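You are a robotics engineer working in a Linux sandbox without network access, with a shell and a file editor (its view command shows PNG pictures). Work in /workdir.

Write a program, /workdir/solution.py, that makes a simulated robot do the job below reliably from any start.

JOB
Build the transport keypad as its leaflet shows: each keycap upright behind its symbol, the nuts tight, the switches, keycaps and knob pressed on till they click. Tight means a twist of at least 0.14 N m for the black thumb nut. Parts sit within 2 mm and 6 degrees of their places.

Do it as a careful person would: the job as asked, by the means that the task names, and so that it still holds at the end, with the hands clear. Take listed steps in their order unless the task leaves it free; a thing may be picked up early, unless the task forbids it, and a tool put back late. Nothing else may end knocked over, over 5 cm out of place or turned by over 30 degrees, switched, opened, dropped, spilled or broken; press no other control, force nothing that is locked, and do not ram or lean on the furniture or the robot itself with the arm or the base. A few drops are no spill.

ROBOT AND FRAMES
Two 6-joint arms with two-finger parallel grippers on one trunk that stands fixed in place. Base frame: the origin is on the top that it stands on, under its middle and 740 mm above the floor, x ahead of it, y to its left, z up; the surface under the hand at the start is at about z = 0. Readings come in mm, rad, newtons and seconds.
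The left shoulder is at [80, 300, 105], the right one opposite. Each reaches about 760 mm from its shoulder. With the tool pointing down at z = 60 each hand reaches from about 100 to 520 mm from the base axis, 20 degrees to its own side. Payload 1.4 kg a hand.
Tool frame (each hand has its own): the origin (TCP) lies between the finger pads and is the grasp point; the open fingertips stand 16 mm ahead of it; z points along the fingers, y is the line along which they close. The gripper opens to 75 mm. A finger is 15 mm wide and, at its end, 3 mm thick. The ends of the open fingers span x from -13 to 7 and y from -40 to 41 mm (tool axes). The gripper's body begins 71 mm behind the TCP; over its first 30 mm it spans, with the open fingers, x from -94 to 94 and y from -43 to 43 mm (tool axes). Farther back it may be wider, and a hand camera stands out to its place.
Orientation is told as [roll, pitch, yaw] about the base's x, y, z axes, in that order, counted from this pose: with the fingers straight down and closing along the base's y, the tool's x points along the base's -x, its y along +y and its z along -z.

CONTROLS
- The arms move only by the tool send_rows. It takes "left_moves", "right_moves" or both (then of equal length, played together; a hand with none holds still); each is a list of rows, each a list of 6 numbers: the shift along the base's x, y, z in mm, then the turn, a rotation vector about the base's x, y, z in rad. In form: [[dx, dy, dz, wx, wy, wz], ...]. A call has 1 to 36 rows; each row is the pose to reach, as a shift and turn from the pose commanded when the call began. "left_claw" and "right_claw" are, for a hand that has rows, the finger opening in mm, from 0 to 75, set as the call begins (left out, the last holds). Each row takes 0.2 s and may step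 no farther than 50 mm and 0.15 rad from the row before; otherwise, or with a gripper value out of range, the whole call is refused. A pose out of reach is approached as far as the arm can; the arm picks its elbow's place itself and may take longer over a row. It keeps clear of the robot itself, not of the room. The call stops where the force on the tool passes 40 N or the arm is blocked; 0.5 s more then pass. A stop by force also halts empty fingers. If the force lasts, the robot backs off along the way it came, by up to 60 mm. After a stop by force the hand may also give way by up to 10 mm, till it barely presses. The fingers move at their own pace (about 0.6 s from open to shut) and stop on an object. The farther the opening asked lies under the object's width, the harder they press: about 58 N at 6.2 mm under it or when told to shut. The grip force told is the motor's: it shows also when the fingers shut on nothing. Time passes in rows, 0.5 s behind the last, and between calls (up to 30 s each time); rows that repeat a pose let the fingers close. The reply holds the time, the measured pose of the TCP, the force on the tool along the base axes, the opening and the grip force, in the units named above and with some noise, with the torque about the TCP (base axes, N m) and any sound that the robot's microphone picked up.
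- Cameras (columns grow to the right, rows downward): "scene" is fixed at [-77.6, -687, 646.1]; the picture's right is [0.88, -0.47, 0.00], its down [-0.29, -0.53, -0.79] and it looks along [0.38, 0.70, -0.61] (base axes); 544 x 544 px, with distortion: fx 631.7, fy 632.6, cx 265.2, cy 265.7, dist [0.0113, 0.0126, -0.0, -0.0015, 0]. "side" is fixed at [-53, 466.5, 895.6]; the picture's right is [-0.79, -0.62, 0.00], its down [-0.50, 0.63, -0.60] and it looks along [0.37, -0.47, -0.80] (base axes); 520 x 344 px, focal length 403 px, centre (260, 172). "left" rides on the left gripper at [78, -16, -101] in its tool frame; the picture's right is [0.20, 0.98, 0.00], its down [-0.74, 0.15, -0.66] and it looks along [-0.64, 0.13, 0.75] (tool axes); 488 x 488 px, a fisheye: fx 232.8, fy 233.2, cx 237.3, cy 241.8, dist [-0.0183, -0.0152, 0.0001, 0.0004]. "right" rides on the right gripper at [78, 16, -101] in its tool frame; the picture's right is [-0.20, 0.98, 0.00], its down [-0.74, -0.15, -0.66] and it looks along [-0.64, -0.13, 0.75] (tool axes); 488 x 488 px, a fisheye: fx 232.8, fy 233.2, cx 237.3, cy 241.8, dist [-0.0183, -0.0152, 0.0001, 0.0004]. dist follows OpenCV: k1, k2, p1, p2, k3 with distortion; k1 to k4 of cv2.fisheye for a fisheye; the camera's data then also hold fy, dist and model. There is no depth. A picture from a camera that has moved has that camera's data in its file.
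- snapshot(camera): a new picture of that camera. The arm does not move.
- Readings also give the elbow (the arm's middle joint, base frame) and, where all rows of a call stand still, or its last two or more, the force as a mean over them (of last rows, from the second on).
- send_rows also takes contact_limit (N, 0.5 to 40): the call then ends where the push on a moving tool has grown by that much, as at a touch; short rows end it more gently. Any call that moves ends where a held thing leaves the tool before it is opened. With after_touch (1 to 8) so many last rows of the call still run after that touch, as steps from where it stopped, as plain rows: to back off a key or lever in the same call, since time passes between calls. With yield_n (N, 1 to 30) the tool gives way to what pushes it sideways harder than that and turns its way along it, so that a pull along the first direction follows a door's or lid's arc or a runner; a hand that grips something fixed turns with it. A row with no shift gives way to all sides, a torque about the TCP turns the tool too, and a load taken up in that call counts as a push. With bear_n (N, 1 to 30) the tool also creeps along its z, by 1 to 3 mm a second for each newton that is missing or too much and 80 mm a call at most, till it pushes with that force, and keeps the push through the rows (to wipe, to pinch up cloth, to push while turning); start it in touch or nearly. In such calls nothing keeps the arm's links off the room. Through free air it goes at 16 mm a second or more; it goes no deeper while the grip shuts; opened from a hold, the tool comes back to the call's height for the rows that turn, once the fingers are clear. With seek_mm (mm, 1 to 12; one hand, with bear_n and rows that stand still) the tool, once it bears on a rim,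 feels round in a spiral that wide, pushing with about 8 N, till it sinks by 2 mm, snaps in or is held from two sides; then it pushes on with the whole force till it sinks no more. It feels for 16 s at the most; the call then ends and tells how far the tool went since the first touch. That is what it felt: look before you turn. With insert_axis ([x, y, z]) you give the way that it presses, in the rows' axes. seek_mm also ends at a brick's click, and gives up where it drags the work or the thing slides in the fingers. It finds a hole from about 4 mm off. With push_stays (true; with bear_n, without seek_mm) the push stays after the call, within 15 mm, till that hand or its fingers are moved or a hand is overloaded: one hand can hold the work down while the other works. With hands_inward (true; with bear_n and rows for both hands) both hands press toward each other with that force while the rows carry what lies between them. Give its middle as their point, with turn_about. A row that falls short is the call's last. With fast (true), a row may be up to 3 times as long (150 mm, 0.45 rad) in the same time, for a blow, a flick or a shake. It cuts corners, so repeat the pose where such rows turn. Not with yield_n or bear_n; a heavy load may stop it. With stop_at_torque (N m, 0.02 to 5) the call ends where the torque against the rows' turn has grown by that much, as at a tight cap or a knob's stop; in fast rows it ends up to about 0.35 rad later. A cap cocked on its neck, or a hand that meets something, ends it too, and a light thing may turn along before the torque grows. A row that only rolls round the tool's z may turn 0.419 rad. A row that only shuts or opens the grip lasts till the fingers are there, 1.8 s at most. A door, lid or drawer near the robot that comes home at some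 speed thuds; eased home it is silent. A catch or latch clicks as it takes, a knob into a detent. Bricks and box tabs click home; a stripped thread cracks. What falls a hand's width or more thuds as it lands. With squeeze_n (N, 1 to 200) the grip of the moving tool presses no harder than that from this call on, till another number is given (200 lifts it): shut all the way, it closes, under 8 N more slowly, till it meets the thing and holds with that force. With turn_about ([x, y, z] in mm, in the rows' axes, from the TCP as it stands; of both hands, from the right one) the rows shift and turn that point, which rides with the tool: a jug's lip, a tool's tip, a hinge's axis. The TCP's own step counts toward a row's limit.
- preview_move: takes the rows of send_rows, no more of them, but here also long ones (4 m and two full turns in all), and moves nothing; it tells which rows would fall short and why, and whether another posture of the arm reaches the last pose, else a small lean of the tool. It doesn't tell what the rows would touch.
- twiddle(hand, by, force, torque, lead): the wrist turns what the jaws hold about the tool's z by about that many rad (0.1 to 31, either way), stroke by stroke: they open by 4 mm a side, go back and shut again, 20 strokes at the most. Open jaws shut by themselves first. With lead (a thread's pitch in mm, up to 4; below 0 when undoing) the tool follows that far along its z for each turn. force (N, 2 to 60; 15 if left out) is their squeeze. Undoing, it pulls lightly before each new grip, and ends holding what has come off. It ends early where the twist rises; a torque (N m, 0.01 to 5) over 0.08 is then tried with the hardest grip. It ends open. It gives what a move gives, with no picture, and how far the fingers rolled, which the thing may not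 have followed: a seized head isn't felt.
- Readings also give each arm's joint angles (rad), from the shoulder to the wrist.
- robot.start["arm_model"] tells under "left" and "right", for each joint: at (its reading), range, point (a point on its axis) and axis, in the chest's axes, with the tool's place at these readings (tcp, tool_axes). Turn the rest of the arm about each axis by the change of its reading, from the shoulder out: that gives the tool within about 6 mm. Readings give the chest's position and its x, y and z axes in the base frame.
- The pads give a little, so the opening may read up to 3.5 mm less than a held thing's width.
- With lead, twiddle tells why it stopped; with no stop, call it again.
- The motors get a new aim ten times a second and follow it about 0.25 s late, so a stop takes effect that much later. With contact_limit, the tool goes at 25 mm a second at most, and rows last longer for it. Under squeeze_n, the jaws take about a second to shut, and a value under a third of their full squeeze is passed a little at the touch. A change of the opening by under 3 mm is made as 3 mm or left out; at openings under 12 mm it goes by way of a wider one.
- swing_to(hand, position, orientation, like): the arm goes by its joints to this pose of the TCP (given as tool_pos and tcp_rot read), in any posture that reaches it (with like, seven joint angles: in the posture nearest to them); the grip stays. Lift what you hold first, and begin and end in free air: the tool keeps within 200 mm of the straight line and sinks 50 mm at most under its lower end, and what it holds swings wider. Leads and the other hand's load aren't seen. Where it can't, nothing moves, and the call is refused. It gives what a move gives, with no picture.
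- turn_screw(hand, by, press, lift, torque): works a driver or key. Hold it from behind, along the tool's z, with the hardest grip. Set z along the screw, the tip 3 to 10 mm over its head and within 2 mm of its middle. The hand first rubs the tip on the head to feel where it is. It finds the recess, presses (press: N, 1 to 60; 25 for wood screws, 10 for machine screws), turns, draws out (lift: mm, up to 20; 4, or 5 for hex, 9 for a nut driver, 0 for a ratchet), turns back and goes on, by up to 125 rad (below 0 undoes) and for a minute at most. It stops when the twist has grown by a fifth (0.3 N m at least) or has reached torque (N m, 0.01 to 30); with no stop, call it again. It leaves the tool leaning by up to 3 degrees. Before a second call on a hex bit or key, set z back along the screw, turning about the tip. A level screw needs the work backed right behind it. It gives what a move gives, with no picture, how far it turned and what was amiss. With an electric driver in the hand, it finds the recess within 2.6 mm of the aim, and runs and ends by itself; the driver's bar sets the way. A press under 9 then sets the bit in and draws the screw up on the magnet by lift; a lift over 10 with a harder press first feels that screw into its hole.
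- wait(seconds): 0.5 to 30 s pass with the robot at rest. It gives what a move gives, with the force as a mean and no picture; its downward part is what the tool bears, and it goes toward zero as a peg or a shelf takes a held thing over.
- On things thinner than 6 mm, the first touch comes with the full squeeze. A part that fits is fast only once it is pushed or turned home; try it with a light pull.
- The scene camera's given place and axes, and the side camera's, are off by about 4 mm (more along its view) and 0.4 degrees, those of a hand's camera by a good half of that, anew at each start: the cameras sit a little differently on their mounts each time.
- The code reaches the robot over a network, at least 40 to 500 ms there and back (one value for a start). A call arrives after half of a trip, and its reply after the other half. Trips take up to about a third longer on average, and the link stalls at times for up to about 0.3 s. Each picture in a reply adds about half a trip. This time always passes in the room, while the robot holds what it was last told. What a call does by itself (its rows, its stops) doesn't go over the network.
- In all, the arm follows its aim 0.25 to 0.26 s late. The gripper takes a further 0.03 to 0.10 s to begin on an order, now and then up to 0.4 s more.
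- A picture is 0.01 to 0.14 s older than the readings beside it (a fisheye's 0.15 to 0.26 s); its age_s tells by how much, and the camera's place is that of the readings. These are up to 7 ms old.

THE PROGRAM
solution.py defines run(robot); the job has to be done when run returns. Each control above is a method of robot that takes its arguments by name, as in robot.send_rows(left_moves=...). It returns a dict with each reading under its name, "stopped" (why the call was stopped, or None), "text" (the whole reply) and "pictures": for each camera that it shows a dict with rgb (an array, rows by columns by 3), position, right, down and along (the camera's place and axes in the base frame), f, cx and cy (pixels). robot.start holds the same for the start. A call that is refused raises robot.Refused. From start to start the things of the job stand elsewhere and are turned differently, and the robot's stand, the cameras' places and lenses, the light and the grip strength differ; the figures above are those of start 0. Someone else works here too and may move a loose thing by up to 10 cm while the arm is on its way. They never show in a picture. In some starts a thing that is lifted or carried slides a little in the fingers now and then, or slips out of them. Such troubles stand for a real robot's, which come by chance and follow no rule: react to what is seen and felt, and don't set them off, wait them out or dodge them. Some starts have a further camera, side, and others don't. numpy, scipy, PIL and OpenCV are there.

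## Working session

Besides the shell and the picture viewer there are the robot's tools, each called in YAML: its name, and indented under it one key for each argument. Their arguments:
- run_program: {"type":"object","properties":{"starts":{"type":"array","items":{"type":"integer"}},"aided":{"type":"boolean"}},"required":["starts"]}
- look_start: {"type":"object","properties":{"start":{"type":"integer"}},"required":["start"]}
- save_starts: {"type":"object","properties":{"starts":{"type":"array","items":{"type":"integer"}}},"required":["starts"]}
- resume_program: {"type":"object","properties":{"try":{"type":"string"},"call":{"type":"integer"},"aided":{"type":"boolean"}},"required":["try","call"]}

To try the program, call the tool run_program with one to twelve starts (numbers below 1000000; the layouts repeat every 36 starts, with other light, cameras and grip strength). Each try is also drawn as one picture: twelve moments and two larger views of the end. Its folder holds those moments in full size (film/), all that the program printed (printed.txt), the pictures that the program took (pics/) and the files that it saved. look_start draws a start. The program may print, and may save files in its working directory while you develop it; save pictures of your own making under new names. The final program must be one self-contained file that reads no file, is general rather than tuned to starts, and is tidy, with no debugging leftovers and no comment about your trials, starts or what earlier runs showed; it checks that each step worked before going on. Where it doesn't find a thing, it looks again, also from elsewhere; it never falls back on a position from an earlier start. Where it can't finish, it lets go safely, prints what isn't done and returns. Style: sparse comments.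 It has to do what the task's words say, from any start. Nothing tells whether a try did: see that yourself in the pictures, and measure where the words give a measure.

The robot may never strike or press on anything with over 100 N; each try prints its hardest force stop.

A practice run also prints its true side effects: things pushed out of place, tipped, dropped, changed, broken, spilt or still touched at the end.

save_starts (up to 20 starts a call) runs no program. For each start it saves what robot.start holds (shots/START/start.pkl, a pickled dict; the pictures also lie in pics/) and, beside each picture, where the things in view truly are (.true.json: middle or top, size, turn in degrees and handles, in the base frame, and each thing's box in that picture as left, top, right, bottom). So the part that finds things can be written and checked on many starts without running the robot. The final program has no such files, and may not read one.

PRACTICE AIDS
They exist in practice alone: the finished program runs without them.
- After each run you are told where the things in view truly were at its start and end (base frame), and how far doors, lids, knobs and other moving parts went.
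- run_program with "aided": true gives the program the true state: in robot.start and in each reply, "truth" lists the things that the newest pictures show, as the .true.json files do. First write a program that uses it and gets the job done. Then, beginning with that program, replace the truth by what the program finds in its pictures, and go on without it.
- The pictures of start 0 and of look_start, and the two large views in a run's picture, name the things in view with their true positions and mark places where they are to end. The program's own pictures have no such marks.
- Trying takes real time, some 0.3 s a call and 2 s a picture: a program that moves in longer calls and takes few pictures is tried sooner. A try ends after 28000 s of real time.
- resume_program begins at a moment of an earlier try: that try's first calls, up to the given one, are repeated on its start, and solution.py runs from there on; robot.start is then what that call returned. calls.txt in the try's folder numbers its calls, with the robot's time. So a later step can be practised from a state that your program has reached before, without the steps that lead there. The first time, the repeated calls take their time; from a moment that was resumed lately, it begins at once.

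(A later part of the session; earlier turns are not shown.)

View /workdir/v/a.png

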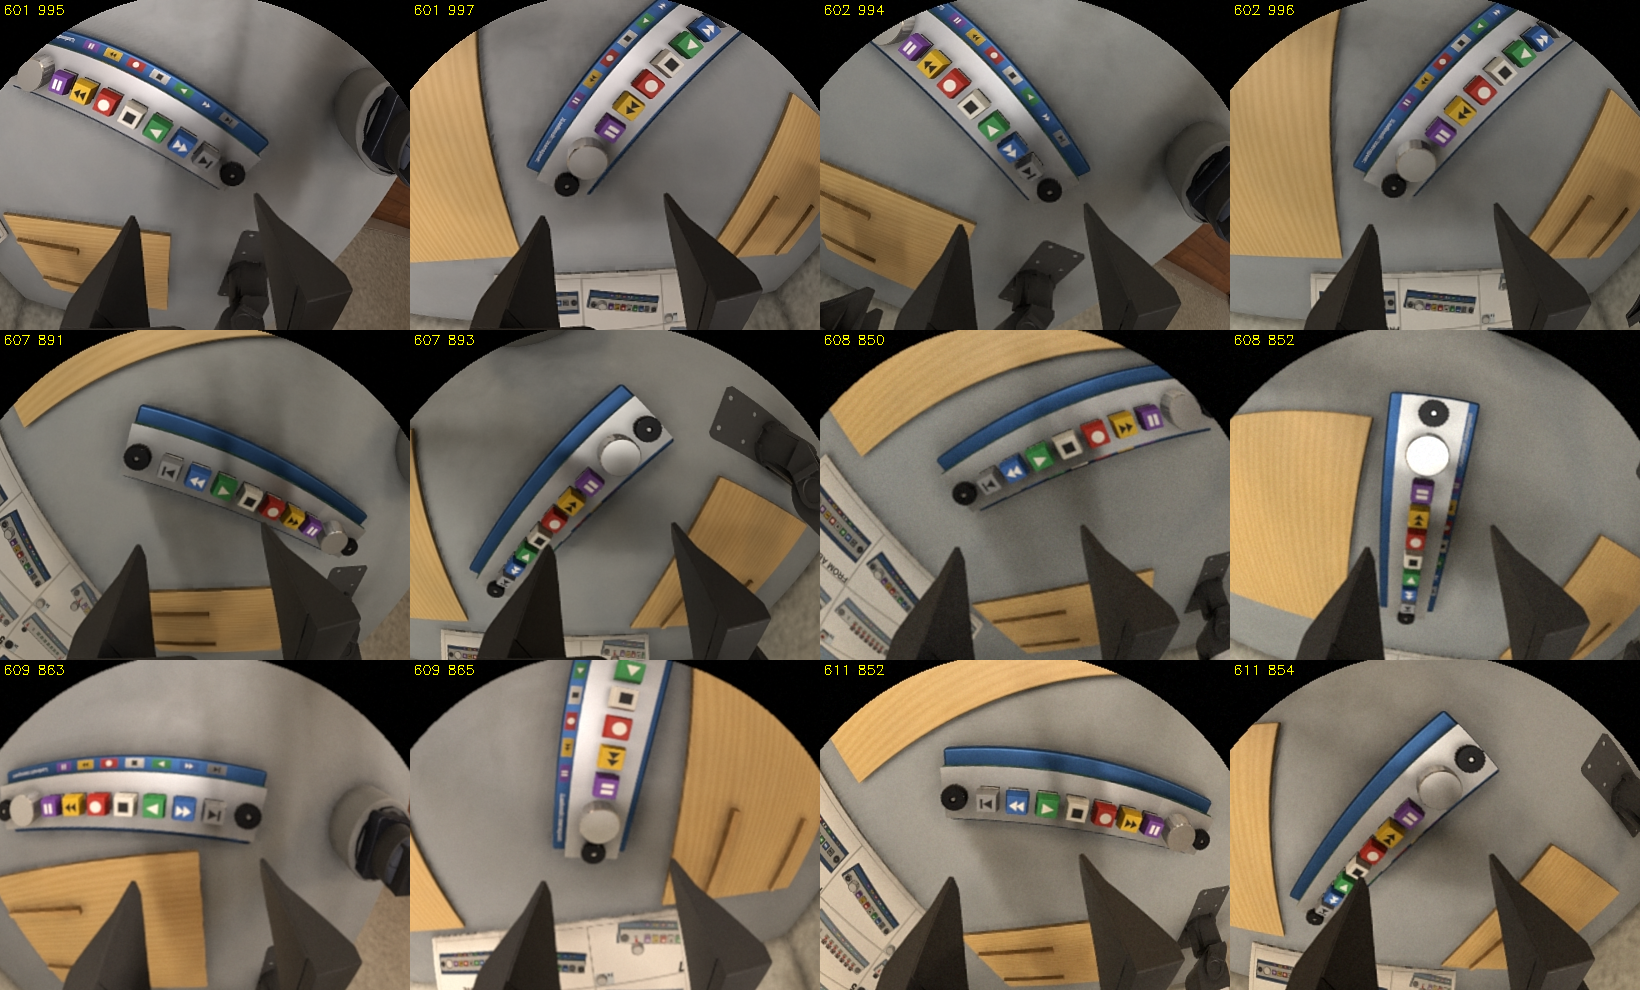

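View /workdir/v/b.png

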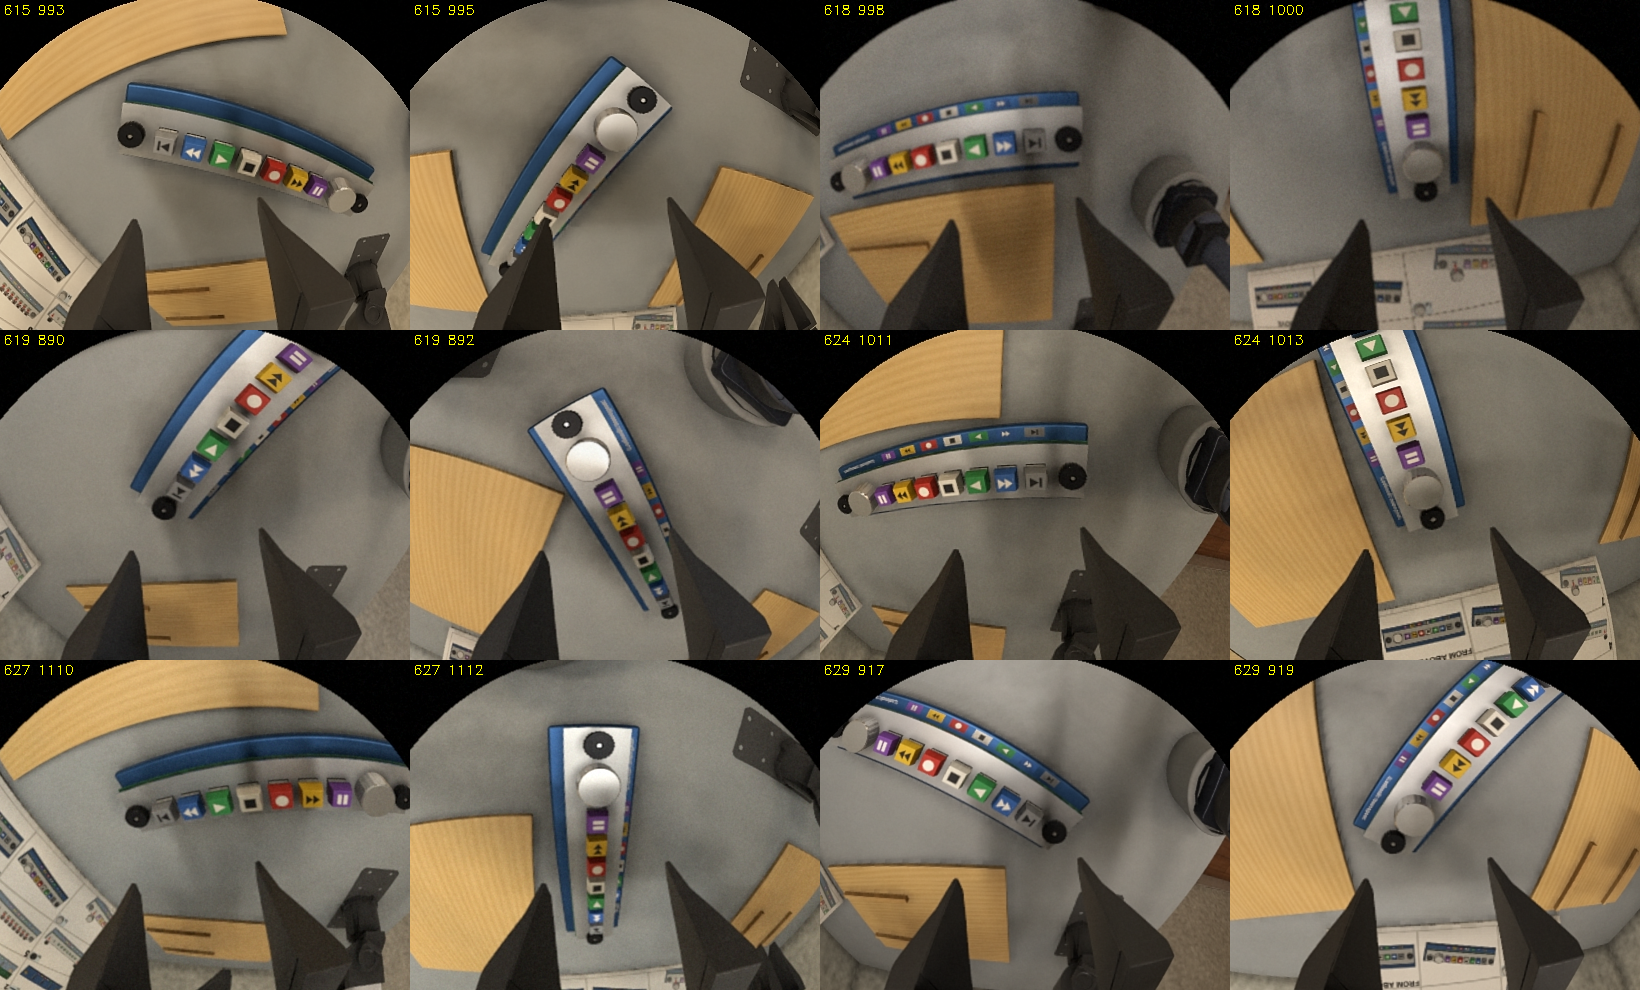

